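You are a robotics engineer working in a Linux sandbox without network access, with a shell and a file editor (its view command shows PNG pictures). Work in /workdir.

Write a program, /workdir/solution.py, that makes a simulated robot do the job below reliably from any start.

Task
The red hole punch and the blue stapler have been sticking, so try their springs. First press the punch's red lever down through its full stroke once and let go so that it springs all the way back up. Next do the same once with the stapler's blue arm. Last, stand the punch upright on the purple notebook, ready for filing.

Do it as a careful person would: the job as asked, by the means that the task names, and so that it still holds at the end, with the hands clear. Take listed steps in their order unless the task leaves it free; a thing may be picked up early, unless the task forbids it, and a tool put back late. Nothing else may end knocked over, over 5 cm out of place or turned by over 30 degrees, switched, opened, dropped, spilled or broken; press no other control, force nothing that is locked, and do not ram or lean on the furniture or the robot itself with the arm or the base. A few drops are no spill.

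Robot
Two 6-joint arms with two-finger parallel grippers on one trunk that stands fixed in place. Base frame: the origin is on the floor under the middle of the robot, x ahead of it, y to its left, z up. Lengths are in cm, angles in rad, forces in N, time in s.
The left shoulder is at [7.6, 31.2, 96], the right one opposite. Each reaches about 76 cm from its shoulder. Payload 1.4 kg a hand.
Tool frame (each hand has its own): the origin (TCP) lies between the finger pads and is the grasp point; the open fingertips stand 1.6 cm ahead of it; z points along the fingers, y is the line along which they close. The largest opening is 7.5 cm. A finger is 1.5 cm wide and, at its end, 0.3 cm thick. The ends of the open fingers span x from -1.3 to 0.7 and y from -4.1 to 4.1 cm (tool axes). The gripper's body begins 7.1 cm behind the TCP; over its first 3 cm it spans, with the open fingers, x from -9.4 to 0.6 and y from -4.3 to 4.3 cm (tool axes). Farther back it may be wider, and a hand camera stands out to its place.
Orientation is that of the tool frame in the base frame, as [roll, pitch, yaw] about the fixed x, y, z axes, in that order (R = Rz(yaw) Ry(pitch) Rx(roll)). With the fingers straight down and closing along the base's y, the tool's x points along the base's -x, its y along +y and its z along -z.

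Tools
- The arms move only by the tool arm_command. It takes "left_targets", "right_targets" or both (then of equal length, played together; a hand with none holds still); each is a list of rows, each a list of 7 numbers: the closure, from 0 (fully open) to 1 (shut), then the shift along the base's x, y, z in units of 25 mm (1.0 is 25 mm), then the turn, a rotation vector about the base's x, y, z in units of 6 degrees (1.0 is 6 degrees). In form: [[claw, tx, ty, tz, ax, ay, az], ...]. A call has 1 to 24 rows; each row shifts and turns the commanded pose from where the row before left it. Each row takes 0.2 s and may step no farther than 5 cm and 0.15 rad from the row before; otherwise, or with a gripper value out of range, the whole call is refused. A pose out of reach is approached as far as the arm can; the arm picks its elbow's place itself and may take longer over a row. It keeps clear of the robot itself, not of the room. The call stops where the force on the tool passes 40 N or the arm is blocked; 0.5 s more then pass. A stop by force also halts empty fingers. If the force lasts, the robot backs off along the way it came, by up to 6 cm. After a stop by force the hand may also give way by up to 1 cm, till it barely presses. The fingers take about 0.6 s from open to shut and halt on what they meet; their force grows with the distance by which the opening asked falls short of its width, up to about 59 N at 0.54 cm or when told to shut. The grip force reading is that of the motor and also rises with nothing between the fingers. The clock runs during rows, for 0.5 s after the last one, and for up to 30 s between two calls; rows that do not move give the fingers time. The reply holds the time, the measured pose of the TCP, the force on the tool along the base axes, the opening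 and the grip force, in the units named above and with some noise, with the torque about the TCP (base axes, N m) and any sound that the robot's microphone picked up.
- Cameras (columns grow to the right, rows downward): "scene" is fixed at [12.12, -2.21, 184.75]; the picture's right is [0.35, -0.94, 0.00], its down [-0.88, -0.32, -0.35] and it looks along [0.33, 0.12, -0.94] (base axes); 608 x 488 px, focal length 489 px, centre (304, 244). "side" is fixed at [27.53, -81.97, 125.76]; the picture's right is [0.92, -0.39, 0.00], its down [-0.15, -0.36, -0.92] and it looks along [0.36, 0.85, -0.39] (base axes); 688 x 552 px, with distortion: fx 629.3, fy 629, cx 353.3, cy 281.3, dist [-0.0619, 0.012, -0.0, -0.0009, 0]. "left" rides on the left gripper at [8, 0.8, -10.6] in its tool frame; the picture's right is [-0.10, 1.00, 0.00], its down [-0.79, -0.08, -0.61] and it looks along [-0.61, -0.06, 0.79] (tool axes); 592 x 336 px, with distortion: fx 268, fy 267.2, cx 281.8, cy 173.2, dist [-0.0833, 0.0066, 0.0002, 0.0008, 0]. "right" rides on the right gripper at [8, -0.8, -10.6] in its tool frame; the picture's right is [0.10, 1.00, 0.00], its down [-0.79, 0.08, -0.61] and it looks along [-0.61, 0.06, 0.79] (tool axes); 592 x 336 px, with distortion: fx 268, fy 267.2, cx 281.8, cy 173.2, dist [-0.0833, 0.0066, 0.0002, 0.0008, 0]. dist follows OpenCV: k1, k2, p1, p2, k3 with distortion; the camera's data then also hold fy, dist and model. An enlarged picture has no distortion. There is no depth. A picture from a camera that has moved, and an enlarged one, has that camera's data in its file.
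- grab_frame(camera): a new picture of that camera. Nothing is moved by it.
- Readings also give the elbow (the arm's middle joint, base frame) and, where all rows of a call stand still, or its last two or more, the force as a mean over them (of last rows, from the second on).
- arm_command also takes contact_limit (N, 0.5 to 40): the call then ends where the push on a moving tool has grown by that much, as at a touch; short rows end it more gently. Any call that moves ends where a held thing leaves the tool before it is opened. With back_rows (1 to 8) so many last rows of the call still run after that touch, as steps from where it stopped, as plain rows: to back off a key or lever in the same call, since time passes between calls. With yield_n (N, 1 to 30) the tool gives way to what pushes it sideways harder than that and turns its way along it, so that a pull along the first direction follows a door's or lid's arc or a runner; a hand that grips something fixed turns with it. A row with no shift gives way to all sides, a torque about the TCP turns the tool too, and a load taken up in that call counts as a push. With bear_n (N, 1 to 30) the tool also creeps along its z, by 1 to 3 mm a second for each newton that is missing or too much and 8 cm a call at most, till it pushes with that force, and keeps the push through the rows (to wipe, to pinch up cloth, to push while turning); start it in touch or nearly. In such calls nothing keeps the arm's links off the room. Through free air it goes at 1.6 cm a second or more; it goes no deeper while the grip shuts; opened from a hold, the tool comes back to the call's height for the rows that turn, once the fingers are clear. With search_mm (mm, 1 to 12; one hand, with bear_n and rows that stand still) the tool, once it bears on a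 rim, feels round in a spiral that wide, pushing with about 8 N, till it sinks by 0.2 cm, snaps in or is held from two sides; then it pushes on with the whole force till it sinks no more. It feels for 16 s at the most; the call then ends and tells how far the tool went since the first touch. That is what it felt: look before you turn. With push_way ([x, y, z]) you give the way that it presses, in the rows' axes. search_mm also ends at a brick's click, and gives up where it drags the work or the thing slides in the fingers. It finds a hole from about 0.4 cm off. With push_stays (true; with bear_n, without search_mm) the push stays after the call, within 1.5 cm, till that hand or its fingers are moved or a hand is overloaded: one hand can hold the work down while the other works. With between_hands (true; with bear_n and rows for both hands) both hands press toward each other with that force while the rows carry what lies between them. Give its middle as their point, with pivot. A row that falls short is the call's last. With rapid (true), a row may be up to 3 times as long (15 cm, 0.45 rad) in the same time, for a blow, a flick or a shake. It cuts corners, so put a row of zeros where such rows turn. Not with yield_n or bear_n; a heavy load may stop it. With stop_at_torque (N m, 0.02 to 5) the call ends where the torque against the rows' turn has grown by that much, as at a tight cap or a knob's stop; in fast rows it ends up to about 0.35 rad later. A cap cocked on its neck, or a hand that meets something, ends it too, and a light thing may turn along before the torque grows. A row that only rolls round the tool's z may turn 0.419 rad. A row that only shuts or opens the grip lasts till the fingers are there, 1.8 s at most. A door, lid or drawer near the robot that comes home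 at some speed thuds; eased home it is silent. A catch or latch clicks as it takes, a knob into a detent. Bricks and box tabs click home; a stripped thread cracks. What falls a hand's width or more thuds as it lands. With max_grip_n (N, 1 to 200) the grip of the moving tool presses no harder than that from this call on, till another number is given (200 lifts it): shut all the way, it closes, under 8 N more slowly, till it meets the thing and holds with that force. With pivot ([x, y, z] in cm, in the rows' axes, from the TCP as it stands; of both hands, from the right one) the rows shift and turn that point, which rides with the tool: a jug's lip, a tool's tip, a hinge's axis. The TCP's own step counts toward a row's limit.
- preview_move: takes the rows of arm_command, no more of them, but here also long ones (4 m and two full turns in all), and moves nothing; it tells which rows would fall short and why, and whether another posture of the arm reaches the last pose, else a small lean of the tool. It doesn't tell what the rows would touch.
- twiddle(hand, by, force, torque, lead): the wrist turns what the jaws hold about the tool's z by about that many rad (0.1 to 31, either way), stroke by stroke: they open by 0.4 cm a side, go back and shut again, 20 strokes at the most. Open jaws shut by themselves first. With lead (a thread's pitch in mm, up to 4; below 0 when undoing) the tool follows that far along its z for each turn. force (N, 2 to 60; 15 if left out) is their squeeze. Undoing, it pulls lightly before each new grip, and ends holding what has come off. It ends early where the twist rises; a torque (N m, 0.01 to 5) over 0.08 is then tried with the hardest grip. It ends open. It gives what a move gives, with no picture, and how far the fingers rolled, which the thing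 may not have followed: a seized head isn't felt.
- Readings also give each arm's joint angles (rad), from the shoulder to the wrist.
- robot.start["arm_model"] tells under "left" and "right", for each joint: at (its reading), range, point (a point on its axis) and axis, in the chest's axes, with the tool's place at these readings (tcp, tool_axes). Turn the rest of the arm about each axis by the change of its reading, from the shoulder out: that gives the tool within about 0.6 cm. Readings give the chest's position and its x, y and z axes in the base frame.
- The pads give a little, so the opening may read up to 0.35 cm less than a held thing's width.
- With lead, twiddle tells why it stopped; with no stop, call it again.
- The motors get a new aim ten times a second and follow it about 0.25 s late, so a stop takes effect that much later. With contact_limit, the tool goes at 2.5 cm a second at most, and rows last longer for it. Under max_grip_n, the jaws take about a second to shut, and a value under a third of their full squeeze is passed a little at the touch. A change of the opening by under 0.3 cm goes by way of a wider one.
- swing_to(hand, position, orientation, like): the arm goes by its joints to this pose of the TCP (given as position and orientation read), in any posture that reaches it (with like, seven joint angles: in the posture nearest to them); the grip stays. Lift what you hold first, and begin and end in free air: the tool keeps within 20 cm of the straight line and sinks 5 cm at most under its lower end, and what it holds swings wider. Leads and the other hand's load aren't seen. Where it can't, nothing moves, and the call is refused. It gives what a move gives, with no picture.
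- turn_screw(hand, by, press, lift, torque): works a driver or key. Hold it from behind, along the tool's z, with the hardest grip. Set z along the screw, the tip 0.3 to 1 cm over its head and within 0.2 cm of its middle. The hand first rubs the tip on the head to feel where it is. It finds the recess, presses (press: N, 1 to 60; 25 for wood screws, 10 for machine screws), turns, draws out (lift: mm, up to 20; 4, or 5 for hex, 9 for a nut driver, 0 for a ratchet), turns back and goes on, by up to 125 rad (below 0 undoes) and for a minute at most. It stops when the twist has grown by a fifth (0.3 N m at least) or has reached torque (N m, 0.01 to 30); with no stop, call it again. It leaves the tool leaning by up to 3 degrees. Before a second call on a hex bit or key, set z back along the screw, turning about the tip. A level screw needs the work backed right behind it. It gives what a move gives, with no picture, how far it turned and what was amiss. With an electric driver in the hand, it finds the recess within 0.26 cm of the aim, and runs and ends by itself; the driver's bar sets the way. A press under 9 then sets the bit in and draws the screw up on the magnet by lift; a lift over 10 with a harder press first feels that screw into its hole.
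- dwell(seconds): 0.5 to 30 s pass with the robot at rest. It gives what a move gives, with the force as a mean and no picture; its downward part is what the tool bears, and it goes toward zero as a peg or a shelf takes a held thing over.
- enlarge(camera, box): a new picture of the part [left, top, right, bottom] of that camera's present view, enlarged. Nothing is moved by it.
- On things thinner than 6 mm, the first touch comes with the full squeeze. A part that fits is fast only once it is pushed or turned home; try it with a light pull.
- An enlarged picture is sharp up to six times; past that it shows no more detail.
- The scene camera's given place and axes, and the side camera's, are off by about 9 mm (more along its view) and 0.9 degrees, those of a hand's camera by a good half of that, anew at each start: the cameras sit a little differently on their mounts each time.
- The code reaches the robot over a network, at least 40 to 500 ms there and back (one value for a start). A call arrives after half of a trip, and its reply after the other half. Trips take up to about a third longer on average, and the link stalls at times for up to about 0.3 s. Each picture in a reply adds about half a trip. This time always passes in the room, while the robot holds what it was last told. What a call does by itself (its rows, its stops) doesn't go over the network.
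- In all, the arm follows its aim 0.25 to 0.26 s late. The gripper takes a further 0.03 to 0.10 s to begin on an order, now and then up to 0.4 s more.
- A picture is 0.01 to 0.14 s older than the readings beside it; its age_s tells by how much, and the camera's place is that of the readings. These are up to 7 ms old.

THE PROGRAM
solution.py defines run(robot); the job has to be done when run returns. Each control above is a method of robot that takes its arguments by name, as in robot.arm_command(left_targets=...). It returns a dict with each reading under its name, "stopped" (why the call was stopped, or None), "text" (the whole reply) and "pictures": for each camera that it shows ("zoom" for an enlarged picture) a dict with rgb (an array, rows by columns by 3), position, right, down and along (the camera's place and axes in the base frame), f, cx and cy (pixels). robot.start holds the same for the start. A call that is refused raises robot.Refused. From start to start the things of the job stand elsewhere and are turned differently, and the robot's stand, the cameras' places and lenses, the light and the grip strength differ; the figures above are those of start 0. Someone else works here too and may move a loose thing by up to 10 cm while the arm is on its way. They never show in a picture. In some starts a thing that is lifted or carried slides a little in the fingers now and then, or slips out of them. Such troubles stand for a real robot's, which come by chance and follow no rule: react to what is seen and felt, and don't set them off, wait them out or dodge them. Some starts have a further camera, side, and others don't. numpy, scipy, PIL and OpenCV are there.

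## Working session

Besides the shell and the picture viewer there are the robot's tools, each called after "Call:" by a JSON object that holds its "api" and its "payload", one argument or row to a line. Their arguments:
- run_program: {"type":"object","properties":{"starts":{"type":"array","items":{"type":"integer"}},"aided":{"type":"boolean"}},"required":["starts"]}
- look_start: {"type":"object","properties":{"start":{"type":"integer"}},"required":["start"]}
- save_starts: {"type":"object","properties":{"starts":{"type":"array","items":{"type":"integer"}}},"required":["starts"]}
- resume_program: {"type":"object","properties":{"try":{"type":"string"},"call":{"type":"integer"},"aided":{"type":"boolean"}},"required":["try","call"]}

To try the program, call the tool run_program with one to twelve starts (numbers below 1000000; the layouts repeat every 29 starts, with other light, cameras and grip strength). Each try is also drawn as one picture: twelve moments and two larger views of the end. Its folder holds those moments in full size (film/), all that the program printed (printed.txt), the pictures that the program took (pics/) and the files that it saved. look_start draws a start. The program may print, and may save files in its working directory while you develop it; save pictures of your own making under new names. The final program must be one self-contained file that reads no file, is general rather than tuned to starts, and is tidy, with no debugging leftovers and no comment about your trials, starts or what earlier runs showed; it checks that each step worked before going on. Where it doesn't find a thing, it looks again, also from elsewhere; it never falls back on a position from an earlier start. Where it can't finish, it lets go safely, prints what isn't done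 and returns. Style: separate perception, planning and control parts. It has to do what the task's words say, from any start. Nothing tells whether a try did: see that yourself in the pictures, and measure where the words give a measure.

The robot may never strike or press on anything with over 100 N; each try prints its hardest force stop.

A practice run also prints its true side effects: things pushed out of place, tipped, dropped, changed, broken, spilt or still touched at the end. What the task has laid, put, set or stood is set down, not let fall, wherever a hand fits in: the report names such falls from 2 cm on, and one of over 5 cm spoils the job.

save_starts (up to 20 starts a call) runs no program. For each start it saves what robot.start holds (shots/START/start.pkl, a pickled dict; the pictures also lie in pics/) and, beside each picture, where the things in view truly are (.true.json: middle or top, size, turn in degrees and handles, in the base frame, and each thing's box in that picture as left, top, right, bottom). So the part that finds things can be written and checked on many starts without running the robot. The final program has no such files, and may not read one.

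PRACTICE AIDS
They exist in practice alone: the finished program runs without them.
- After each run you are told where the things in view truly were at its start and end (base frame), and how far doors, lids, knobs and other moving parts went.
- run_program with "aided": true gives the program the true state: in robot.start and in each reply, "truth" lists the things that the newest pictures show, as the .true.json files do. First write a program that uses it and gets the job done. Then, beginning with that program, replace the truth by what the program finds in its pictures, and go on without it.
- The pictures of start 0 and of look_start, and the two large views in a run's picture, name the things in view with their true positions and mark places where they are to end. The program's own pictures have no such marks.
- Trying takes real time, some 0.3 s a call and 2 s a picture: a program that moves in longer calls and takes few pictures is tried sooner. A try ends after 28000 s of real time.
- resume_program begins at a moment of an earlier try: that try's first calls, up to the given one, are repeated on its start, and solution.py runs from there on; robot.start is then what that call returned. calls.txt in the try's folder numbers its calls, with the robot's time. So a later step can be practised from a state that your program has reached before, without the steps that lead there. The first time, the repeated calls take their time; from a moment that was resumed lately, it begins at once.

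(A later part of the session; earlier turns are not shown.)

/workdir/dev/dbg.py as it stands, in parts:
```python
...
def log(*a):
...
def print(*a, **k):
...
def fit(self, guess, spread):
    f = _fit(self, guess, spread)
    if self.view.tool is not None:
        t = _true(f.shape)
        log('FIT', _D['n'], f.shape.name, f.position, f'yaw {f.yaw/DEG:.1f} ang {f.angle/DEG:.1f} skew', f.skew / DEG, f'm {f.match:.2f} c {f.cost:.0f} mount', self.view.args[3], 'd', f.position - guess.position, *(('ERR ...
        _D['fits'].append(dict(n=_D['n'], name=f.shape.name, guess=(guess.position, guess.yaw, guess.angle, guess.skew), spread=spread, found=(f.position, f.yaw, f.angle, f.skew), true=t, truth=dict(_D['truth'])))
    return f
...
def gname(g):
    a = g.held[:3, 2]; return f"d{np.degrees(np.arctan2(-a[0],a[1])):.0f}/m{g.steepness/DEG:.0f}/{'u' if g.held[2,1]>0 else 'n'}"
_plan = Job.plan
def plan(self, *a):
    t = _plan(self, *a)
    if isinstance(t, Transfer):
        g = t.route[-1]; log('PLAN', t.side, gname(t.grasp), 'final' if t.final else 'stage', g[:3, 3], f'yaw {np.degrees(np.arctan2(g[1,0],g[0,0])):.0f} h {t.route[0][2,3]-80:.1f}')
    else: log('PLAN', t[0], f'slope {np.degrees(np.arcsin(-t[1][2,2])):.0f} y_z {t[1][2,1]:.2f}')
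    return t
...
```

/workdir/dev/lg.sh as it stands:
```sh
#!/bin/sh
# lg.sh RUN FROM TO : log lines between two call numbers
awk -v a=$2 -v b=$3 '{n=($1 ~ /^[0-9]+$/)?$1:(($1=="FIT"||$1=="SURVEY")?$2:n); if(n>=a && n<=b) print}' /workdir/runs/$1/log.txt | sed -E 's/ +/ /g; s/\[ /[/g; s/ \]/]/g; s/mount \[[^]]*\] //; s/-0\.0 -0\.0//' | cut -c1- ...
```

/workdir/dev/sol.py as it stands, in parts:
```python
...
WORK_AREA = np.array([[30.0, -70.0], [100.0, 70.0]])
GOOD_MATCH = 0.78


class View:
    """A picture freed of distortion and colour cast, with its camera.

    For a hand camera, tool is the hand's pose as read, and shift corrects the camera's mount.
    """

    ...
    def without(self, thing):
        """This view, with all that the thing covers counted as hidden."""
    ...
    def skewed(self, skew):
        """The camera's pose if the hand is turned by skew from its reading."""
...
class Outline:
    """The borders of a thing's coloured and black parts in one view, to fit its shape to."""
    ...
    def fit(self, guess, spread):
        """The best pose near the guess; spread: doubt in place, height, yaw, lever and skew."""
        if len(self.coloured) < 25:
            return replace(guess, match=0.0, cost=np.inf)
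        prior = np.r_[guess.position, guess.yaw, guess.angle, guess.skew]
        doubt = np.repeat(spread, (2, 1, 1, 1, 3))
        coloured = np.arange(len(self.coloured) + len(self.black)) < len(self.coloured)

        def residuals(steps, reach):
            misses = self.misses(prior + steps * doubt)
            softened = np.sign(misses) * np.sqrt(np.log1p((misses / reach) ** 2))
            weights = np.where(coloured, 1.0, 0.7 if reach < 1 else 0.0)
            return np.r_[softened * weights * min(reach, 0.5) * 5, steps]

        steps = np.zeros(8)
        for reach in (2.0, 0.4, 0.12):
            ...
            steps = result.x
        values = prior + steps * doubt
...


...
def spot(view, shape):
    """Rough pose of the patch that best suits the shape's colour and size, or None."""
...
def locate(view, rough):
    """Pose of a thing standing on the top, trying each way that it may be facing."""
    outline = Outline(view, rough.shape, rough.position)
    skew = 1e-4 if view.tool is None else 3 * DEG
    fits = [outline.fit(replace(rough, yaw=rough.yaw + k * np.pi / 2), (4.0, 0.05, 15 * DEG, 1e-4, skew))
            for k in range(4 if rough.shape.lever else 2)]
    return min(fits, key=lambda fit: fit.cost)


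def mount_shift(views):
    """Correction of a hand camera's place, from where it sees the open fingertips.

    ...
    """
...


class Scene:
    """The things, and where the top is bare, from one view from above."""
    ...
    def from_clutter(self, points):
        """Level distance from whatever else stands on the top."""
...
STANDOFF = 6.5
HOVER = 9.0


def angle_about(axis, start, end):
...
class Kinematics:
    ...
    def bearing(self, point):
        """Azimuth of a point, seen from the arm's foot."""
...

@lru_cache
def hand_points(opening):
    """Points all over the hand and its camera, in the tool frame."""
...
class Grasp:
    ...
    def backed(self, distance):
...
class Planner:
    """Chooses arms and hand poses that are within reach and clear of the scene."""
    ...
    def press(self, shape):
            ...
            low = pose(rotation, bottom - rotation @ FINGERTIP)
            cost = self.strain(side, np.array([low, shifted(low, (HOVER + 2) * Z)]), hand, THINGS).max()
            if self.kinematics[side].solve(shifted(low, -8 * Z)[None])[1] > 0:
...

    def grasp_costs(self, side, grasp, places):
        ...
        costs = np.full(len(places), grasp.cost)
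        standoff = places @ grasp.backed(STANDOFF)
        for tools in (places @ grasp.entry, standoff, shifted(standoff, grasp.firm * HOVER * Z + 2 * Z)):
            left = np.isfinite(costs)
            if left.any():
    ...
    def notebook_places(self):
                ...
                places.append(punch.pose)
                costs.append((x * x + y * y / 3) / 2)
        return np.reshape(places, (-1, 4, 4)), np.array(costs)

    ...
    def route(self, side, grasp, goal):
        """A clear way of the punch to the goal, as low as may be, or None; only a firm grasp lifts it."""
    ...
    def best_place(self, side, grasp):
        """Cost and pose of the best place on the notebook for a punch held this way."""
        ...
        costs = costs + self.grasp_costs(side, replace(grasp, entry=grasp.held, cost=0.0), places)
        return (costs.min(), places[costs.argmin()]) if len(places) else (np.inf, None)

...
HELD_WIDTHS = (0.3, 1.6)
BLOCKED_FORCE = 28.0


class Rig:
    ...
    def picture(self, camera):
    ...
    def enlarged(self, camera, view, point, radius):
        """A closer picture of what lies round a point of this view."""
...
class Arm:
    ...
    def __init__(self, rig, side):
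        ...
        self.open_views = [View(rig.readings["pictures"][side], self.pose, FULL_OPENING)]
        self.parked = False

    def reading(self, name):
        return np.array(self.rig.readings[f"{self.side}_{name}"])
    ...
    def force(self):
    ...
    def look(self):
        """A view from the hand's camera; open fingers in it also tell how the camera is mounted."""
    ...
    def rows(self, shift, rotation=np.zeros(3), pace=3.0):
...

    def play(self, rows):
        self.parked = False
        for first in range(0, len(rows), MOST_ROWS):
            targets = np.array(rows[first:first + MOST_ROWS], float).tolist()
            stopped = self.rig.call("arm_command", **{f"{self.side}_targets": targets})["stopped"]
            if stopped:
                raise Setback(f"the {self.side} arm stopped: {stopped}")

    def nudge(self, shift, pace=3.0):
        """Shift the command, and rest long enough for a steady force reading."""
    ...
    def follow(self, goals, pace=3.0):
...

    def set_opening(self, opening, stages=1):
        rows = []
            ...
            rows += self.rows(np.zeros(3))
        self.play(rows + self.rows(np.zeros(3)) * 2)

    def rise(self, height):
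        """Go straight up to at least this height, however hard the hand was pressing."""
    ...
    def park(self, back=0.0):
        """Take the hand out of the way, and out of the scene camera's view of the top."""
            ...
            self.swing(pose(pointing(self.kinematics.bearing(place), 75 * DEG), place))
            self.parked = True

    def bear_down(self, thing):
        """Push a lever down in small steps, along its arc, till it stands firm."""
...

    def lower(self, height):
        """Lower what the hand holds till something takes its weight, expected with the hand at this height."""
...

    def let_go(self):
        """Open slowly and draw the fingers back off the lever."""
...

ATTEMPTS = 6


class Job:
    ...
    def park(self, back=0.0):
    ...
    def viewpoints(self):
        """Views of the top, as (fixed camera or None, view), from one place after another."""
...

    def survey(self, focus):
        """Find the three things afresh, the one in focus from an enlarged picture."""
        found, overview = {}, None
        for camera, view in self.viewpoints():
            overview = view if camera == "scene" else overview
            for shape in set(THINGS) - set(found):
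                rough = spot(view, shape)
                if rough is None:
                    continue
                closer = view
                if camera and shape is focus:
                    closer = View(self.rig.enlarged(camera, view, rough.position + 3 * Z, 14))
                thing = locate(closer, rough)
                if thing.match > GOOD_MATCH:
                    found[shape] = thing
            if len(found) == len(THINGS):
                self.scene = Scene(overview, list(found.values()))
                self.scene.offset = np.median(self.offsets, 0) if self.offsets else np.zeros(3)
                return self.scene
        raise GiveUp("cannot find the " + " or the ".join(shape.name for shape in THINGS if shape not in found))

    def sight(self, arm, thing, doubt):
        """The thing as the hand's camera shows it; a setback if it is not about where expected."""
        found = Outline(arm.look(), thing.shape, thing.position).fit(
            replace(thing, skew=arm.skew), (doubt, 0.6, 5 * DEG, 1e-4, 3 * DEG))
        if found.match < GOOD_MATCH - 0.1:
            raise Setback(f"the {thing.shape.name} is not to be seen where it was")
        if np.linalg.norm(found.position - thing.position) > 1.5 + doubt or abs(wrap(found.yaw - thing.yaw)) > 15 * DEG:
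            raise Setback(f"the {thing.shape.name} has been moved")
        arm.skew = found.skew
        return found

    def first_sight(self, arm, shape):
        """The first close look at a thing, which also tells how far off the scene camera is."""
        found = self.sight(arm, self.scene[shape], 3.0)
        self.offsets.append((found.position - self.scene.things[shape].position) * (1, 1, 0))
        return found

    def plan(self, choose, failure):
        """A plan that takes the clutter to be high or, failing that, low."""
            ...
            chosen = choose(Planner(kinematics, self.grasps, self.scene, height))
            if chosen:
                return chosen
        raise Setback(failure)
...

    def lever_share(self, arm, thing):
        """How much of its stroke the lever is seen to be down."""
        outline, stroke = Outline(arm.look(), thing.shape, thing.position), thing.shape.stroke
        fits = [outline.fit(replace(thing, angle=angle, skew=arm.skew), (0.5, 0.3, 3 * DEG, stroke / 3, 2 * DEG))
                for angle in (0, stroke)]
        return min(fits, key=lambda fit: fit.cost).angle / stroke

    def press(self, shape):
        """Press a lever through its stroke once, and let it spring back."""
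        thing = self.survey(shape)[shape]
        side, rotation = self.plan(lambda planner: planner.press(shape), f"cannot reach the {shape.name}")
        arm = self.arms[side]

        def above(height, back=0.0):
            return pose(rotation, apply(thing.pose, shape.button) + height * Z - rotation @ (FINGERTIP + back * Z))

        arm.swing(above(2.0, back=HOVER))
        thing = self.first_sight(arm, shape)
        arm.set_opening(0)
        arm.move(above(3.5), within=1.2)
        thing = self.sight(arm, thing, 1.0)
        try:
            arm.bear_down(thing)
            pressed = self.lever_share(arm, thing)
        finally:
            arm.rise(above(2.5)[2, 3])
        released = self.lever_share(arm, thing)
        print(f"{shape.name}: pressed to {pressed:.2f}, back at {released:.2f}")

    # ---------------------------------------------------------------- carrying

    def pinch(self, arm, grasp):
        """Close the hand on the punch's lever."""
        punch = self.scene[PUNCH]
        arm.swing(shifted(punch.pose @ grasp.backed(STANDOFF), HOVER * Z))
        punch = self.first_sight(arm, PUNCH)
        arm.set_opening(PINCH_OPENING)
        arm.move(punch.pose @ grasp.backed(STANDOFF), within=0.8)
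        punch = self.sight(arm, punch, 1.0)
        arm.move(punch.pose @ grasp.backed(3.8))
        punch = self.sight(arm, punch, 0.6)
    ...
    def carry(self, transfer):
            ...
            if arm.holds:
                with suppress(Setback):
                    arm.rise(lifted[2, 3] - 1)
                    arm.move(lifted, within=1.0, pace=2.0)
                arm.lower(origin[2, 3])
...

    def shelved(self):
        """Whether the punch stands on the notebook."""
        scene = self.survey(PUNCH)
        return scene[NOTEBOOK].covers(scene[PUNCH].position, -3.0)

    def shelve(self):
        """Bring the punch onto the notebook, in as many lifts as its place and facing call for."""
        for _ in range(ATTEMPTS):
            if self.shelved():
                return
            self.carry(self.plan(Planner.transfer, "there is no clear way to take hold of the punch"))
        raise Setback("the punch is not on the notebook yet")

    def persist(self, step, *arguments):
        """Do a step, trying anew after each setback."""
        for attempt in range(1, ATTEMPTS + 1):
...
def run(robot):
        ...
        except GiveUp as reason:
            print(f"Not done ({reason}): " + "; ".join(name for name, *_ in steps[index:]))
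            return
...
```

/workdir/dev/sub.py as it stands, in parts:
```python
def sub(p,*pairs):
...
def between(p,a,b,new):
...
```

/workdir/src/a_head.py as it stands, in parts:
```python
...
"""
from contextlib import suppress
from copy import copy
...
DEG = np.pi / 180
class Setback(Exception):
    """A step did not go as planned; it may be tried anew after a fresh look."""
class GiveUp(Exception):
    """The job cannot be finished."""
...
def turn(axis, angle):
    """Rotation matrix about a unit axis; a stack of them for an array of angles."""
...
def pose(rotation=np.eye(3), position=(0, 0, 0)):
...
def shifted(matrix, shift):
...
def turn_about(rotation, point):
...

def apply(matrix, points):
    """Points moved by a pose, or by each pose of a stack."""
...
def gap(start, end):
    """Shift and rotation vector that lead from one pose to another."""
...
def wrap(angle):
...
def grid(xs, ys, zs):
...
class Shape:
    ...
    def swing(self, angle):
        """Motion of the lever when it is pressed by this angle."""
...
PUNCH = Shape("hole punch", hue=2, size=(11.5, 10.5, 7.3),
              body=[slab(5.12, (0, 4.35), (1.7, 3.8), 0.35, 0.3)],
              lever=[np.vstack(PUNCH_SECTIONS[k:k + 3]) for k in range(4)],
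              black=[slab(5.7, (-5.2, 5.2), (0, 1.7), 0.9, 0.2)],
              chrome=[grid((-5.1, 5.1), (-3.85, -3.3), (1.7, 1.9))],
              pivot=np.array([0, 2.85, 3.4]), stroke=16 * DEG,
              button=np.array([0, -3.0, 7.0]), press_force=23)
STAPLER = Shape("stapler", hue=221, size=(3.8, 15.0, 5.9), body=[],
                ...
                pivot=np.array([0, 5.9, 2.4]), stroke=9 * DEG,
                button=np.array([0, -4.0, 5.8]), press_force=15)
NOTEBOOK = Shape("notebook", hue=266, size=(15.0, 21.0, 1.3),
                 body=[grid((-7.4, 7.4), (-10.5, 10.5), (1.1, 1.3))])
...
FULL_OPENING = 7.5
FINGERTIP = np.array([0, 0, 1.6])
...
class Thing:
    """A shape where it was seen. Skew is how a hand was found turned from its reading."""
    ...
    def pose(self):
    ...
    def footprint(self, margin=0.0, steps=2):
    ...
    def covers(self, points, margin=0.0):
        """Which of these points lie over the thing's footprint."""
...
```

```bash
cd /workdir && wc -l src/* && grep -n "def \|^class " src/c_planning.py && ls runs | tail -3 && sh dev/lg.sh 011_start4 0 48 170 && grep -h -o "stopped in.*" runs/*/log.txt runs/*/printed.txt 2>/dev/null | sed -E 's/[0-9]+/N/g' | sort | uniq -c | cut -c1-250
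```

```text
  181 src/a_head.py
  290 src/b_perception.py
  275 src/c_planning.py
  183 src/d_control.py
  204 src/e_task.py
 1133 total
14:def angle_about(axis, start, end):
18:def pointing(azimuth, slope, roll=0.0):
23:class Kinematics:
28:    def __init__(self, start, side):
38:    def solve(self, tools):
62:    def bearing(self, point):
68:def hand_points(opening):
76:class Grasp:
90:    def backed(self, distance):
94:def lever_grasp(heading, steepness, roll):
113:def lever_grasps():
128:class Transfer:
135:class Planner:
138:    def __init__(self, kinematics, grasps, scene, clutter_height):
142:    def clearance(self, points, obstacles, top=True):
153:    def strain(self, side, tools, hand, obstacles=(STAPLER, NOTEBOOK)):
162:    def press(self, shape):
178:    def grasp_costs(self, side, grasp, places):
190:    def notebook_places(self):
201:    def bare_places(self):
213:    def route(self, side, grasp, goal):
230:    def first_with_route(self, options):
238:    def best_place(self, side, grasp):
244:    def transfer(self):
272:    def effort(start, goals):
010_start13
011_start13
011_start4
 1 l swing -> [22.07 52.04 99.96] F [3.4 3. 2.8] w 7.51 P[56.1, 25.2, 81.9] y10 t0  
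 2 r [0. 0. 8.1] -> [39.46 -29.98 96.02] F [0.1 0.2 -1.6] w 7.51 P[56.1, 25.2, 81.9] y10 t0  
 3 r swing -> [22.03 -52.19 99.95] F [3.5 -3.1 3.1] w 7.51 P[56.1, 25.2, 81.9] y10 t0  
SURVEY 5 hole punch [57.38 24.29 80.] y9 m0.97; notebook [58.75 -22.22 79.97] y105 m0.97; stapler [60.13 9. 79.99] y-91 m0.95; off [0. 0. 0.] front [0.03 47.57]
PLAN left slope 60 y_z 0.00
 6 l swing -> [52.38 22.11 98.46] F [-3. 1.4 -0.9] w 7.51 P[56.1, 25.2, 81.9] y10 t0  
FIT 7 hole punch [54.29 24.37 80.71] yaw 9.4 ang 0.0 skew [-3.22 2.11 -0.95] m 0.84 c 14 d [-3.1 0.09 0.71] ERR [-1.81 -0.83 0.71] -0.6
 8 l [0. 0. 0.] -> [52.38 22.09 98.46] F [-1.3 -0.2 0.3] w 0.0 P[56.1, 25.2, 81.9] y10 t0  
 9 l [1.61 -0.53 -5.86] -> [54.36 21.86 93.05] F [0.2 1.4 2.9] w 0.0 P[56.1, 25.2, 81.9] y10 t0  
FIT 10 hole punch [54.21 24.47 80.63] yaw 7.9 ang 0.0 skew [-2.33 2.39 -0.11] m 0.83 c 22 d [-0.07 0.09 -0.09] ERR [-1.89 -0.73 0.63] -2.1
 11 l [-0.47 -0.25 -1.] -> [53.77 21.56 91.54] F [3.1 0.1 1.] w 0.0 P[56.1, 25.2, 81.9] y10 t0  
 12 l [0.02 -0.01 -1.] -> [53.95 21.52 91.03] F [0.3 0.4 2.3] w 0.0 P[56.1, 25.2, 81.9] y10 t0  
 13 l [-0.14 0.02 -1.] -> [53.69 21.53 89.99] F [1.2 0.5 1.8] w 0.0 P[56.1, 25.2, 81.9] y10 t0  
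 14 l [0.07 0.01 -1.] -> [53.87 21.51 88.99] F [0.1 -0. 2.3] w 0.0 P[56.1, 25.2, 81.9] y10 t0  
 15 l [-0.06 -0.07 -1.] -> [53.91 21.43 88.35] F [-0.3 0.4 4.6] w 0.0 P[56.1, 25.2, 81.9] y10 t0 1.1 -0.0 
 16 l [-0.07 -0.22 -1.] -> [53.94 21.26 88.] F [-1. 0.5 6.3] w 0.0 P[56.1, 25.2, 81.9] y10 t0 3.9 -0.0 
 17 l [-0.08 -0.21 -1.] -> [53.94 21.05 87.56] F [-2. 1.2 7.7] w 0.0 P[56.1, 25.2, 81.9] y10 t0 7.3 -0.0 
 18 l [-0.12 0.07 -1.] -> [53.98 20.95 87.12] F [-2.4 0.8 10.2] w 0.0 P[56.1, 25.2, 81.9] y10 t0 10.7 -0.0 
 19 l [-0.15 0.05 -1.] -> [54.01 20.88 86.74] F [-5.1 1.3 12.2] w 0.0 P[56.1, 25.2, 81.9] y10 t0 13.6 -0.0 
 20 l [-0.3 0.08 -1.] -> [54.04 20.87 86.39] F [-4.4 0.7 16.] w 0.0 P[56.1, 25.2, 81.9] y10 t0 16.0 -0.0 
 21 l [-0.27 0.04 -1.] -> [54.15 20.85 86.34] F [-6.8 1. 18.6] w 0.0 P[56.2, 25.2, 81.9] y10 t0 16.0 -0.0 
 22 l [-0.41 0.06 -1.] -> [54.51 20.76 86.27] F [-8.4 1.4 19.9] w 0.0 P[56.2, 25.3, 81.9] y10 t0 16.0 -0.0 
 23 l [-0.5 0.08 -1.] -> [55.19 20.75 87.8] F [-10.7 1.2 25.2] w 0.0 P[56.2, 25.4, 81.9] y11 t0 5.2 -0.0 stopped in row 3 (left hand): the force on the tool passed its li
 24 l [0. 0. 11.5] -> [54.59 20.92 96.89] F [-0.4 0.5 -2.4] w 0.0 P[56.2, 25.4, 81.9] y11 t0  
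>>> Trying again: the left arm stopped: stopped in row 3 (left hand): the force on the tool passed its limit at 40 N (the readings are from after the stop); the commanded
 25 l swing -> [22.3 52.35 99.97] F [2.9 3.6 1.1] w 0.0 P[56.2, 25.4, 81.9] y11 t0  
SURVEY 27 hole punch [54.4 24.55 80.] y10 m0.97; notebook [55.63 -22.12 79.97] y105 m0.98; stapler [57.06 9.09 79.99] y-91 m0.94; off [-3.1 0.09 0.] front [0.03 47.56]
PLAN left slope 65 y_z 0.00
 28 l swing -> [50.28 22.29 98.85] F [-6.1 1. -1.6] w 0.0 P[56.2, 25.4, 81.9] y11 t0  
FIT 29 hole punch [56.21 25.28 81.49] yaw 10.9 ang 0.0 skew [-1.87 -5.02 1.92] m 0.89 c 27 d [1.81 0.73 1.49] ERR [0.01 -0.12 1.49] -0.1
 30 l [0. 0. 0.] -> [50.38 22.28 98.85] F [-3.8 0. -1.2] w 0.0 P[56.2, 25.4, 81.9] y11 t0  
 31 l [5.73 0.18 -5.41] -> [56.08 22.41 93.53] F [-14.1 1.3 -4.7] w 0.0 P[56.2, 25.4, 81.9] y11 t0  
FIT 32 hole punch [56.79 25.38 81.3] yaw 10.0 ang 0.0 skew [-1.07 -9.46 3.12] m 0.87 c 25 d [0.58 0.1 -0.19] ERR [0.59 -0.02 1.3] -1.0
 33 l [0.55 0.09 -1.] -> [56.52 22.5 92.48] F [-6.1 0.7 -0.9] w 0.0 P[56.2, 25.4, 81.9] y11 t0  
 34 l [0.21 0.01 -1.] -> [57.08 22.49 92.11] F [0.5 -0.5 2.2] w 0.0 P[56.2, 25.4, 81.9] y11 t0  
 35 l [-0.26 0.02 -1.] -> [56.67 22.6 90.08] F [6.8 -1.1 1.4] w 0.0 P[56.2, 25.4, 81.9] y11 t0  
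 36 l [0.1 -0.08 -1.] -> [56.82 22.58 89.4] F [4.1 -0.8 1.6] w 0.0 P[56.2, 25.4, 81.9] y11 t0  
 37 l [0.01 -0.3 -1.] -> [56.8 22.36 88.57] F [4.7 -0.2 3.2] w 0.0 P[56.2, 25.4, 81.9] y11 t0 0.4 -0.0 
 38 l [0.08 -0.4 -1.] -> [56.8 22.13 88.26] F [3.2 0.7 5.1] w 0.0 P[56.2, 25.4, 81.9] y11 t0 3.2 -0.0 
 39 l [0.09 -0.29 -1.] -> [56.84 21.96 87.94] F [2.5 0.3 6.9] w 0.0 P[56.2, 25.4, 81.9] y11 t0 5.5 -0.0 
 40 l [0.05 -0.16 -1.] -> [56.9 21.8 87.47] F [2.4 0.4 8.9] w 0.0 P[56.2, 25.4, 81.9] y11 t0 9.5 -0.0 
 41 l [0.14 0.02 -1.] -> [56.93 21.74 87.25] F [0.2 0.2 10.3] w 0.0 P[56.2, 25.4, 81.9] y11 t0 11.1 -0.0 
 42 l [0.01 0.01 -1.] -> [56.96 21.64 86.8] F [-0. 0.1 12.9] w 0.0 P[56.2, 25.4, 81.9] y11 t0 14.7 -0.0 
 43 l [-0. 0.01 -1.] -> [56.96 21.62 86.58] F [0.5 0.2 15.6] w 0.0 P[56.2, 25.4, 81.9] y11 t0 16.0 -0.0 
 44 l [0.03 0.01 -1.] -> [56.97 21.61 86.53] F [-1.3 0.6 18.6] w 0.0 P[56.2, 25.4, 81.9] y11 t0 16.0 -0.0 
 45 l [-0.08 0.04 -1.] -> [56.98 21.61 86.51] F [-3.7 0.7 21.] w 0.0 P[56.3, 25.4, 81.9] y11 t0 16.0 -0.0 
 46 l [-0.22 0.04 -1.] -> [57. 21.62 86.43] F [-5. 0.9 23.6] w 0.0 P[56.3, 25.4, 81.9] y11 t0 16.0 -0.0 
FIT 47 hole punch [56.04 24.97 80.02] yaw 11.5 ang 15.8 skew [-0.99 -4.87 1.79] m 0.92 c 46 d [-0.75 -0.41 -1.29] ERR [-0.26 -0.43 0.02] 0.5
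FIT 47 hole punch [56.03 24.91 79.67] yaw 10.6 ang 11.6 skew [-3.19 -5.16 2.43] m 0.92 c 47 d [-0.76 -0.47 -1.63] ERR [-0.27 -0.49 -0.33] -0.4
 48 l [0. 0. 13.22] -> [56.9 21.95 92.57] F [-10. 2.3 -2.7] w 0.0 P[56.3, 25.4, 81.9] y11 t0  
      3 stopped in row N (left hand): the force on the tool passed its limit at N N (the readings are from after the stop); the commanded pose is now the measured one
      3 stopped in row N (right hand): the arm was blocked; the commanded pose is now the measured one
```

```bash
cd /workdir && python3 - <<'E'
import sys; sys.path.insert(0,'dev')
from sub import *
sub('src/a_head.py',('press_force=23','press_force=18'),('press_force=15','press_force=11'),
('''def apply(matrix, points):''','''def yaw_of(matrix):
    return np.arctan2(matrix[1, 0], matrix[0, 0])


def apply(matrix, points):'''))
# ---------------------------------------------------------------- planning
sub('src/c_planning.py',
('HOVER = 9.0\n','HOVER = 9.0\nIN_FULL_VIEW = np.array([-2.5, 0, 14.5])\n'),
('''    def backed(self, distance):
        return shifted(self.entry, -distance * self.held[:3, 2])
''','''    def backed(self, distance):
        return shifted(self.entry, -distance * self.held[:3, 2])

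    @property
    def hover(self):
        """Where the hand comes in from, and first looks at the punch."""
        return shifted(self.backed(STANDOFF), HOVER * Z) if self.firm else shifted(self.backed(STANDOFF + 3), 3 * Z)
'''),
('''        standoff = places @ grasp.backed(STANDOFF)
        for tools in (places @ grasp.entry, standoff, shifted(standoff, grasp.firm * HOVER * Z + 2 * Z)):
''','''        for tools in (places @ grasp.entry, places @ grasp.backed(STANDOFF), places @ grasp.hover):
'''),
('''@lru_cache
def hand_points''','''def lookout(thing, rotation):
    """The pose, in this orientation, from which a hand's camera has the whole thing in view."""
    return pose(rotation, thing.position + 3.5 * Z - rotation @ IN_FULL_VIEW)


@lru_cache
def hand_points'''),
('np.array([low, shifted(low, (HOVER + 2) * Z)])','np.array([low, shifted(low, HOVER * Z), lookout(thing, rotation)])'),
('''                costs.append((x * x + y * y / 3) / 2)
''','''                crowding = max(4 - self.scene.from_clutter(punch.footprint(steps=5)).min(), 0)
                costs.append((x * x + y * y / 3 + crowding ** 2 / 2) / 2)
'''))
# ---------------------------------------------------------------- control
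sub('src/d_control.py',
('BLOCKED_FORCE = 28.0\n','BLOCKED_FORCE = 28.0\nFULL_SQUEEZE, WEDGE_SQUEEZE = 200, 12\n'),
('''    def play(self, rows):
        self.parked = False
''','''    def play(self, rows, **options):
        """Play the rows. An arm that only stalls in its own friction just leaves the rest undone."""
        self.parked = False
'''),
('''**{f"{self.side}_targets": targets})["stopped"]
            if stopped:
''','''**{f"{self.side}_targets": targets}, **options)["stopped"]
            if stopped and "blocked" in stopped and np.linalg.norm(self.force) < BLOCKED_FORCE:
                return
            if stopped:
'''),
('''    def set_opening(self, opening, stages=1):''','''    def set_opening(self, opening, stages=1, squeeze=FULL_SQUEEZE):'''),
('''        self.play(rows + self.rows(np.zeros(3)) * 2)

    def rise''','''        self.play(rows + self.rows(np.zeros(3)) * 2, max_grip_n=squeeze)

    def rise'''),
('''            self.parked = True
''','''            if self.closure:
                self.set_opening(FULL_OPENING)
            self.parked = True
'''))
between('src/d_control.py','    def bear_down','    def lower','''    def bear_down(self, thing, force):
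        """Push a lever down in small steps, along its arc, till it stands firm against this force."""
        shape = thing.shape
        top, bottom = (apply(thing.pose @ shape.swing(angle), shape.button) for angle in (0, shape.stroke))
        outward = turn(Z, self.kinematics.bearing(top)) @ X
        stalls = 0
        for _ in range(32):
            tip = apply(self.pose, FINGERTIP)
            aim = top + (bottom - top) * np.clip((top[2] - tip[2] + 0.3) / (top[2] - bottom[2]), 0, 1)
            if self.force[2] < 7:
                sideways = 0.7 * (aim - tip)
            else:
                sideways = 0.06 * self.force - (0.3 if stalls else 0.1) * outward
            aiming = tip[2] > top[2] and np.linalg.norm((aim - tip)[:2]) > 0.3 + 0.3 * (tip[2] - top[2])
            self.nudge([*np.clip(sideways[:2], -0.8, 0.8), -0.1 if aiming else -1.0])
            now = apply(self.pose, FINGERTIP)
            if now[2] < bottom[2] - 1.8:
                raise Setback(f"the fingers missed the {shape.name}")
            stalls = stalls + 1 if tip[2] - now[2] < 0.15 and self.force[2] > 7 else 0
            self.hardest = max(self.hardest, self.force[2])
            if self.force[2] > force + (0 if stalls > 1 else 10):
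                return
        raise Setback(f"the {shape.name} never stood firm")

''')
between('src/d_control.py','    def let_go',None,'''    def let_go(self, grasp):
        """Open slowly and draw the fingers back off the lever."""
        self.set_opening(grasp.opening, stages=5, squeeze=FULL_SQUEEZE if grasp.firm else WEDGE_SQUEEZE)
        self.nudge(-STANDOFF * self.pose[:3, 2], pace=1.5)
''')
sub('src/d_control.py',('        self.parked = False\n\n    def reading','        self.hardest = 0.0\n        self.parked = False\n\n    def reading'))
# ---------------------------------------------------------------- task
between('src/e_task.py','    def survey','    def plan(','''    def survey(self, focus):
        """Find the three things afresh, the one in focus from an enlarged picture."""
        found, overview = {}, None
        for camera, view in self.viewpoints():
            overview = view if camera == "scene" else overview
            for shape in (shape for shape in THINGS if shape not in found):
                clear = view.without(found[PUNCH]) if shape is NOTEBOOK and PUNCH in found else view
                rough = spot(clear, shape)
                if rough is None:
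                    continue
                if camera and shape is focus:
                    clear = View(self.rig.enlarged(camera, view, rough.position + 3 * Z, 14))
                thing = locate(clear, rough)
                if thing.match > GOOD_MATCH:
                    found[shape] = thing
            if len(found) == len(THINGS):
                self.scene = Scene(overview, list(found.values()))
                self.scene.offset = np.median(self.offsets, 0) if self.offsets else np.zeros(3)
                return self.scene
        raise GiveUp("cannot find the " + " or the ".join(shape.name for shape in THINGS if shape not in found))

    def sight(self, arm, thing, doubt=CLOSE_DOUBT):
        """The thing as the hand's camera shows it; a setback if it is not about where expected."""
        found = Outline(arm.look(), thing.shape, thing.position).fit(replace(thing, skew=arm.skew), doubt)
        if found.match < GOOD_MATCH - 0.1:
            raise Setback(f"the {thing.shape.name} is not to be seen where it was")
        if (np.linalg.norm(found.position - thing.position) > 1.5 + doubt.place
                or abs(wrap(found.yaw - thing.yaw)) > 15 * DEG):
            raise Setback(f"the {thing.shape.name} has been moved")
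        arm.skew = found.skew
        return found

    def first_sight(self, arm, shape):
        """The first close look at a thing, which also tells how far off the scene camera is."""
        found = self.sight(arm, self.scene[shape], FIRST_DOUBT)
        self.offsets.append((found.position - self.scene.things[shape].position) * (1, 1, 0))
        return found

''')
between('src/e_task.py','    def lever_share','    def shelved','''    def lever_share(self, arm, thing):
        """How much of its stroke the lever is seen to be down."""
        outline, stroke = Outline(arm.look(), thing.shape, thing.position), thing.shape.stroke
        fits = [outline.fit(replace(thing, angle=angle, skew=arm.skew), CLOSE_DOUBT._replace(lever=stroke / 3))
                for angle in (0, stroke)]
        return min(fits, key=lambda fit: fit.cost).angle / stroke

    def stroke(self, arm, thing):
        """Push the lever to its stop. A push that may have got there is never given a second time."""
        shape, arm.hardest = thing.shape, 0.0
        try:
            arm.bear_down(thing, shape.press_force)
            if self.lever_share(arm, thing) < 0.8:
                arm.bear_down(thing, shape.press_force + 7)
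                share = self.lever_share(arm, thing)
                depth = apply(thing.pose, shape.button)[2] - apply(arm.pose, FINGERTIP)[2]
                if share < 0.5 and depth < 1.0:
                    arm.hardest = 0.0
                    raise Setback(f"the {shape.name} did not give way")
        except Setback:
            if arm.hardest < 0.85 * shape.press_force:
                raise

    def press(self, shape):
        """Press a lever through its stroke once, and let go."""
        thing = self.survey(shape)[shape]
        side, rotation = self.plan(lambda planner: planner.press(shape), f"cannot reach the {shape.name}")
        arm = self.arms[side]
        arm.swing(lookout(thing, rotation))
        thing = self.first_sight(arm, shape)
        arm.set_opening(0)
        ready = pose(rotation, apply(thing.pose, shape.button) + 3.5 * Z - rotation @ FINGERTIP)
        arm.move(ready, within=1.2)
        thing = self.sight(arm, thing)
        try:
            self.stroke(arm, thing)
        finally:
            with suppress(Setback):
                arm.rise(ready[2, 3])
        with suppress(Setback):
            arm.move(lookout(thing, rotation), within=2.0)
            arm.set_opening(FULL_OPENING)
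        if all(self.lever_share(arm, thing) > 0.5 for _ in range(3)):
            raise GiveUp(f"the {shape.name} does not spring back")

    # ---------------------------------------------------------------- moving the punch

    def approach(self, arm, grasp):
        """Bring the open fingers to just before the lever's edge, by sight."""
        arm.swing(self.scene[PUNCH].pose @ grasp.hover)
        punch = self.first_sight(arm, PUNCH)
        arm.set_opening(grasp.opening)
        for distance, within in ((STANDOFF, 0.8), (3.8, 0.4)):
            arm.move(punch.pose @ grasp.backed(distance), within)
            punch = self.sight(arm, punch)
        return punch

    def slide(self, arm, grasp, route):
        """Wedge the lever lightly between the fingers and slide the punch along the top."""
        punch = self.approach(arm, grasp)
        error = punch.position - route[0][:3, 3]
        try:
            arm.move(punch.pose @ grasp.entry, pace=1.2)
            arm.set_opening(0, squeeze=WEDGE_SQUEEZE)
            for place in route[1:]:
                if arm.opening < HELD_WIDTHS[0]:
                    raise Setback("the lever is not between the fingers")
                arm.follow([shifted(place, error) @ grasp.held], pace=1.5)
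            arm.move(shifted(route[-1], error) @ grasp.held, within=1.0, pace=1.5)
        finally:
            arm.let_go(grasp)

    def travel(self, arm, stations):
        """Take the punch along these hand poses, a few at a time, checking its height and that it is held."""
        for first in range(0, len(stations), 3):
            leg = stations[first:first + 3]
            arm.follow(leg, pace=2.5)
            if arm.holds and arm.pose[2, 3] < leg[-1][2, 3] - 1.2:
                arm.move(leg[-1], within=1.0, pace=2.0)
            if not arm.holds:
                raise Setback("the punch slipped out of the fingers")

    def look_past_load(self, arm, grasp):
        """The notebook, or None, and the grasp as it now is, from a look past the held punch."""
        view = arm.look()
        load = find_held(view, arm.pose @ np.linalg.inv(grasp.held))
        book = find_near(view.without(load), replace(self.scene[NOTEBOOK], skew=arm.skew))
        if load.match > GOOD_MATCH:
            held = np.linalg.inv(load.pose) @ view.skewed(load.skew) @ np.linalg.inv(view.pose) @ arm.pose
            grasp = replace(grasp, held=held)
        return book, grasp

    def set_on_notebook(self, arm, grasp, goal):
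        """From above the goal, make sure of the notebook, and set the punch down on it."""
        carry_height = arm.pose[2, 3]
        for _ in range(3):
            book, seen_grasp = self.look_past_load(arm, grasp)
            if book is None:
                break
            shift = (book.position - self.scene[NOTEBOOK].position) * (1, 1, 0)
            self.scene[NOTEBOOK] = book
            if np.linalg.norm(shift) < 2.5:
                arm.skew, goal, grasp = book.skew, shifted(goal, shift), seen_grasp
                break
            goal = self.plan(lambda planner: planner.best_place(arm.side, grasp)[1], "cannot reach the notebook")
            above = goal @ grasp.held
            arm.move(shifted(above, (carry_height - above[2, 3]) * Z), within=1.0, pace=2.0)
        arm.move(shifted(goal @ grasp.held, 3.5 * Z), within=0.8, pace=2.0)
        arm.look()
        arm.lower((goal @ grasp.held)[2, 3])

    def carry(self, arm, grasp, route):
        """Pinch the lever, lift the punch, take it along its route and set it down."""
        punch = self.approach(arm, grasp)
        lifted, *way = [place @ grasp.held for place in route[:-1]]
        origin = punch.pose @ grasp.held
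        lifted = shifted(origin, (lifted[2, 3] - origin[2, 3]) * Z)
        try:
            arm.move(punch.pose @ grasp.entry, pace=1.2)
            arm.set_opening(0, stages=3)
            if not arm.holds:
                raise Setback("the fingers did not close on the lever")
            if grasp.steepness:
                arm.nudge((3 + 12 * np.sin(grasp.steepness)) * Z, pace=1.5)
            arm.move(lifted, within=1.0, pace=2.0)
            self.travel(arm, way)
            self.set_on_notebook(arm, grasp, route[-1])
        except Setback:
            if arm.holds:
                self.put_back(arm, origin, [lifted, *way])
            raise
        finally:
            arm.let_go(grasp)

    def put_back(self, arm, origin, stations):
        """Take the held punch back the way it came, and set it down where it stood."""
        nearest = np.argmin([np.linalg.norm((station - arm.pose)[:2, 3]) for station in stations])
        with suppress(Setback):
            if nearest:
                arm.rise(stations[0][2, 3] - 1)
                self.travel(arm, stations[nearest::-1])
        arm.lower(origin[2, 3])

''')
between('src/e_task.py','    def shelved','    def persist','''    def shelved(self):
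        """Whether the punch stands on the notebook."""
        scene = self.survey(PUNCH)
        return scene[NOTEBOOK].covers(scene[PUNCH].footprint(-0.6), margin=1.0).all()

    def shelve(self):
        """Bring the punch onto the notebook, in as many moves as its place and facing call for."""
        for _ in range(ATTEMPTS):
            if self.shelved():
                return
            move = self.plan(Planner.transfer, "there is no clear way to take hold of the punch")
            (self.carry if move.grasp.firm else self.slide)(self.arms[move.side], move.grasp, move.route)
        raise Setback("the punch is not on the notebook yet")

''')
sub('src/e_task.py',('            if chosen:\n','            if chosen is not None:\n'),
('ATTEMPTS = 6\n','ATTEMPTS = 6\n'),
('''            print(f"Not done''','''            with suppress(Setback):
                job.park()
            print(f"Not done'''))
sub('src/c_planning.py',('if len(places) else (np.inf, None)','if np.isfinite(costs).any() else (np.inf, None)'))
# ---------------------------------------------------------------- perception
sub('src/b_perception.py',
('GOOD_MATCH = 0.78\n','''GOOD_MATCH = 0.78

Doubt = namedtuple("Doubt", "place height yaw lever skew")
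SURVEY_DOUBT = Doubt(4.0, 0.05, 15 * DEG, 1e-4, 1e-4)
FIRST_DOUBT = Doubt(3.0, 0.6, 5 * DEG, 1e-4, 3 * DEG)
CLOSE_DOUBT = Doubt(0.6, 0.4, 3 * DEG, 1e-4, 1.5 * DEG)
HELD_DOUBT = Doubt(1.0, 0.5, 10 * DEG, 1e-4, 6 * DEG)
'''),
('''"""The best pose near the guess; spread: doubt in place, height, yaw, lever and skew."""''','''"""The best pose near a guess that is this doubtful."""'''),
('''    skew = 1e-4 if view.tool is None else 3 * DEG
    fits = [outline.fit(replace(rough, yaw=rough.yaw + k * np.pi / 2), (4.0, 0.05, 15 * DEG, 1e-4, skew))
''','''    doubt = SURVEY_DOUBT if view.tool is None else SURVEY_DOUBT._replace(skew=FIRST_DOUBT.skew)
    fits = [outline.fit(replace(rough, yaw=rough.yaw + k * np.pi / 2), doubt)
'''),
('''def mount_shift(views):''','''def find_near(view, thing):
    """A thing that may have been moved by a hand's width since it was seen, or None."""
    outline = Outline(view, thing.shape, thing.position)
    found = outline.fit(thing, FIRST_DOUBT._replace(place=1.5, height=0.3))
    if found.match < 0.88:
        fits = [outline.fit(replace(thing, position=thing.position + shift), FIRST_DOUBT._replace(yaw=10 * DEG))
                for shift in grid((-7, 0, 7), (-7, 0, 7), [0])]
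        found = max([found, *fits], key=lambda fit: fit.match + 0.05 * (fit is found))
    return found if found.match > GOOD_MATCH else None


def find_held(view, expected):
    """The punch in the hand whose view this is, near the expected pose; its lean goes into the skew."""
    level = pose(turn(Z, yaw_of(expected)))
    skew = gap(expected, level)[1]
    position = apply(turn_about(Rotation.from_rotvec(skew).as_matrix(), view.tool[:3, 3]), expected[:3, 3])
    return Outline(view, PUNCH, position).fit(Thing(PUNCH, position, yaw_of(expected), skew=skew), HELD_DOUBT)


def mount_shift(views):'''))
sub('src/a_head.py',('from contextlib','from collections import namedtuple\nfrom contextlib'))
sub('dev/dbg.py',("a = g.held[:3, 2]; return f\"d{np.degrees(np.arctan2(-a[0],a[1])):.0f}","a = g.held[:3, 0] * np.sign(g.held[2, 1]); return f\"d{np.degrees(np.arctan2(-a[1],-a[0])):.0f}"),
("'final' if t.final else 'stage'","'final' if t.grasp.firm else 'slide'"),
("    else: log('PLAN', t[0]","    elif isinstance(t, np.ndarray): log('PLAN new goal', t[:3, 3])\n    else: log('PLAN', t[0]"),
("spread=spread,","spread=tuple(spread),"))
E
sh dev/build.sh dev/dbg.py; python3 -m pyflakes dev/sol.py 2>/dev/null | head; python3 -c "import sys; sys.path.insert(0,'dev'); import sol"; timeout 100 python3 dev/t_plan.py 2 12 | tail -2
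```

```text
2 l55/35 l55/0 [66.7 22.7] b-133: l d90/m45/n LOW ->[58.7 20.7] b-90 h0 | l d59/m10/n ->[ 65.7 -22.9] b-90 h14 0.5s 6.3s
12 l70/0 l65/0 [51.4 24.4] b-102: l d90/m35/u ->[53.4 20.4] b-75 h0 | l d44/m10/n ->[ 57.8 -22.7] b-80 h14 0.6s 5.1s
```

Call:
{"api": "run_program", "payload": {
  "starts": [12],
  "aided": true
}}

```text
start 12: the program ran to its end; ended at 166 s after 120 calls; force stops 0; side effects: none; picture: runs/012_start12/film.png
truly, at the start (base frame, cm): hole punch lever middle [51.6, 25.4, 85.8], turned to -0.0 degrees (shut 0.0, open 16.0); stapler arm middle [59.1, 10.0, 84.1], turned to -0.0 degrees (shut 0.0, open 9.0); hole punch middle [51.4, 24.4, 81.9], turned 169.0 degrees; notebook middle [58.0, -22.8, 80.6], turned 98.0 degrees; sponge middle [58.7, -40.0, 81.6]; mug middle [60.7, -3.0, 84.7], turned 150.0 degrees; spray bottle middle [76.7, -38.0, 93.5], turned -90.0 degrees; spray bottle trigger middle [76.7, -34.3, 102.5], turned to -0.0 degrees (shut 0.0, open 20.0); tumbler middle [78.7, -10.0, 84.6], turned 0.0 degrees
truly, at the end (base frame, cm): hole punch lever middle [58.2, -21.3, 87.1], turned to -0.0 degrees (shut 0.0, open 16.0); stapler arm middle [59.2, 10.0, 84.1], turned to -0.0 degrees (shut 0.0, open 9.0); hole punch middle [58.2, -22.3, 83.2], turned 176.0 degrees; notebook middle [58.7, -23.5, 80.6], turned 98.0 degrees; sponge middle [58.7, -40.0, 81.6]
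truly, parts that move: hole punch lever turns from 0 (shut) to 16 (open) degrees: -0 at the start, -0 to 16 on the way, -0 at the end; stapler arm turns from 0 (shut) to 9 (open) degrees: -0 at the start, -0 to 9 on the way, -0 at the end; spray bottle trigger turns from 0 (shut) to 20 (open) degrees: -0 at the start, -0 to -0 on the way, -0 at the end; top sideboard drawer slides from 0 (shut) to 308 (open) mm: 0 at the start, 0 to 0 on the way, 0 at the end; right sideboard door turns from 0 (shut) to 108 (open) degrees: 0 at the start, 0 to 0 on the way, 0 at the end
Trying again: the hole punch has been moved
Done.
```

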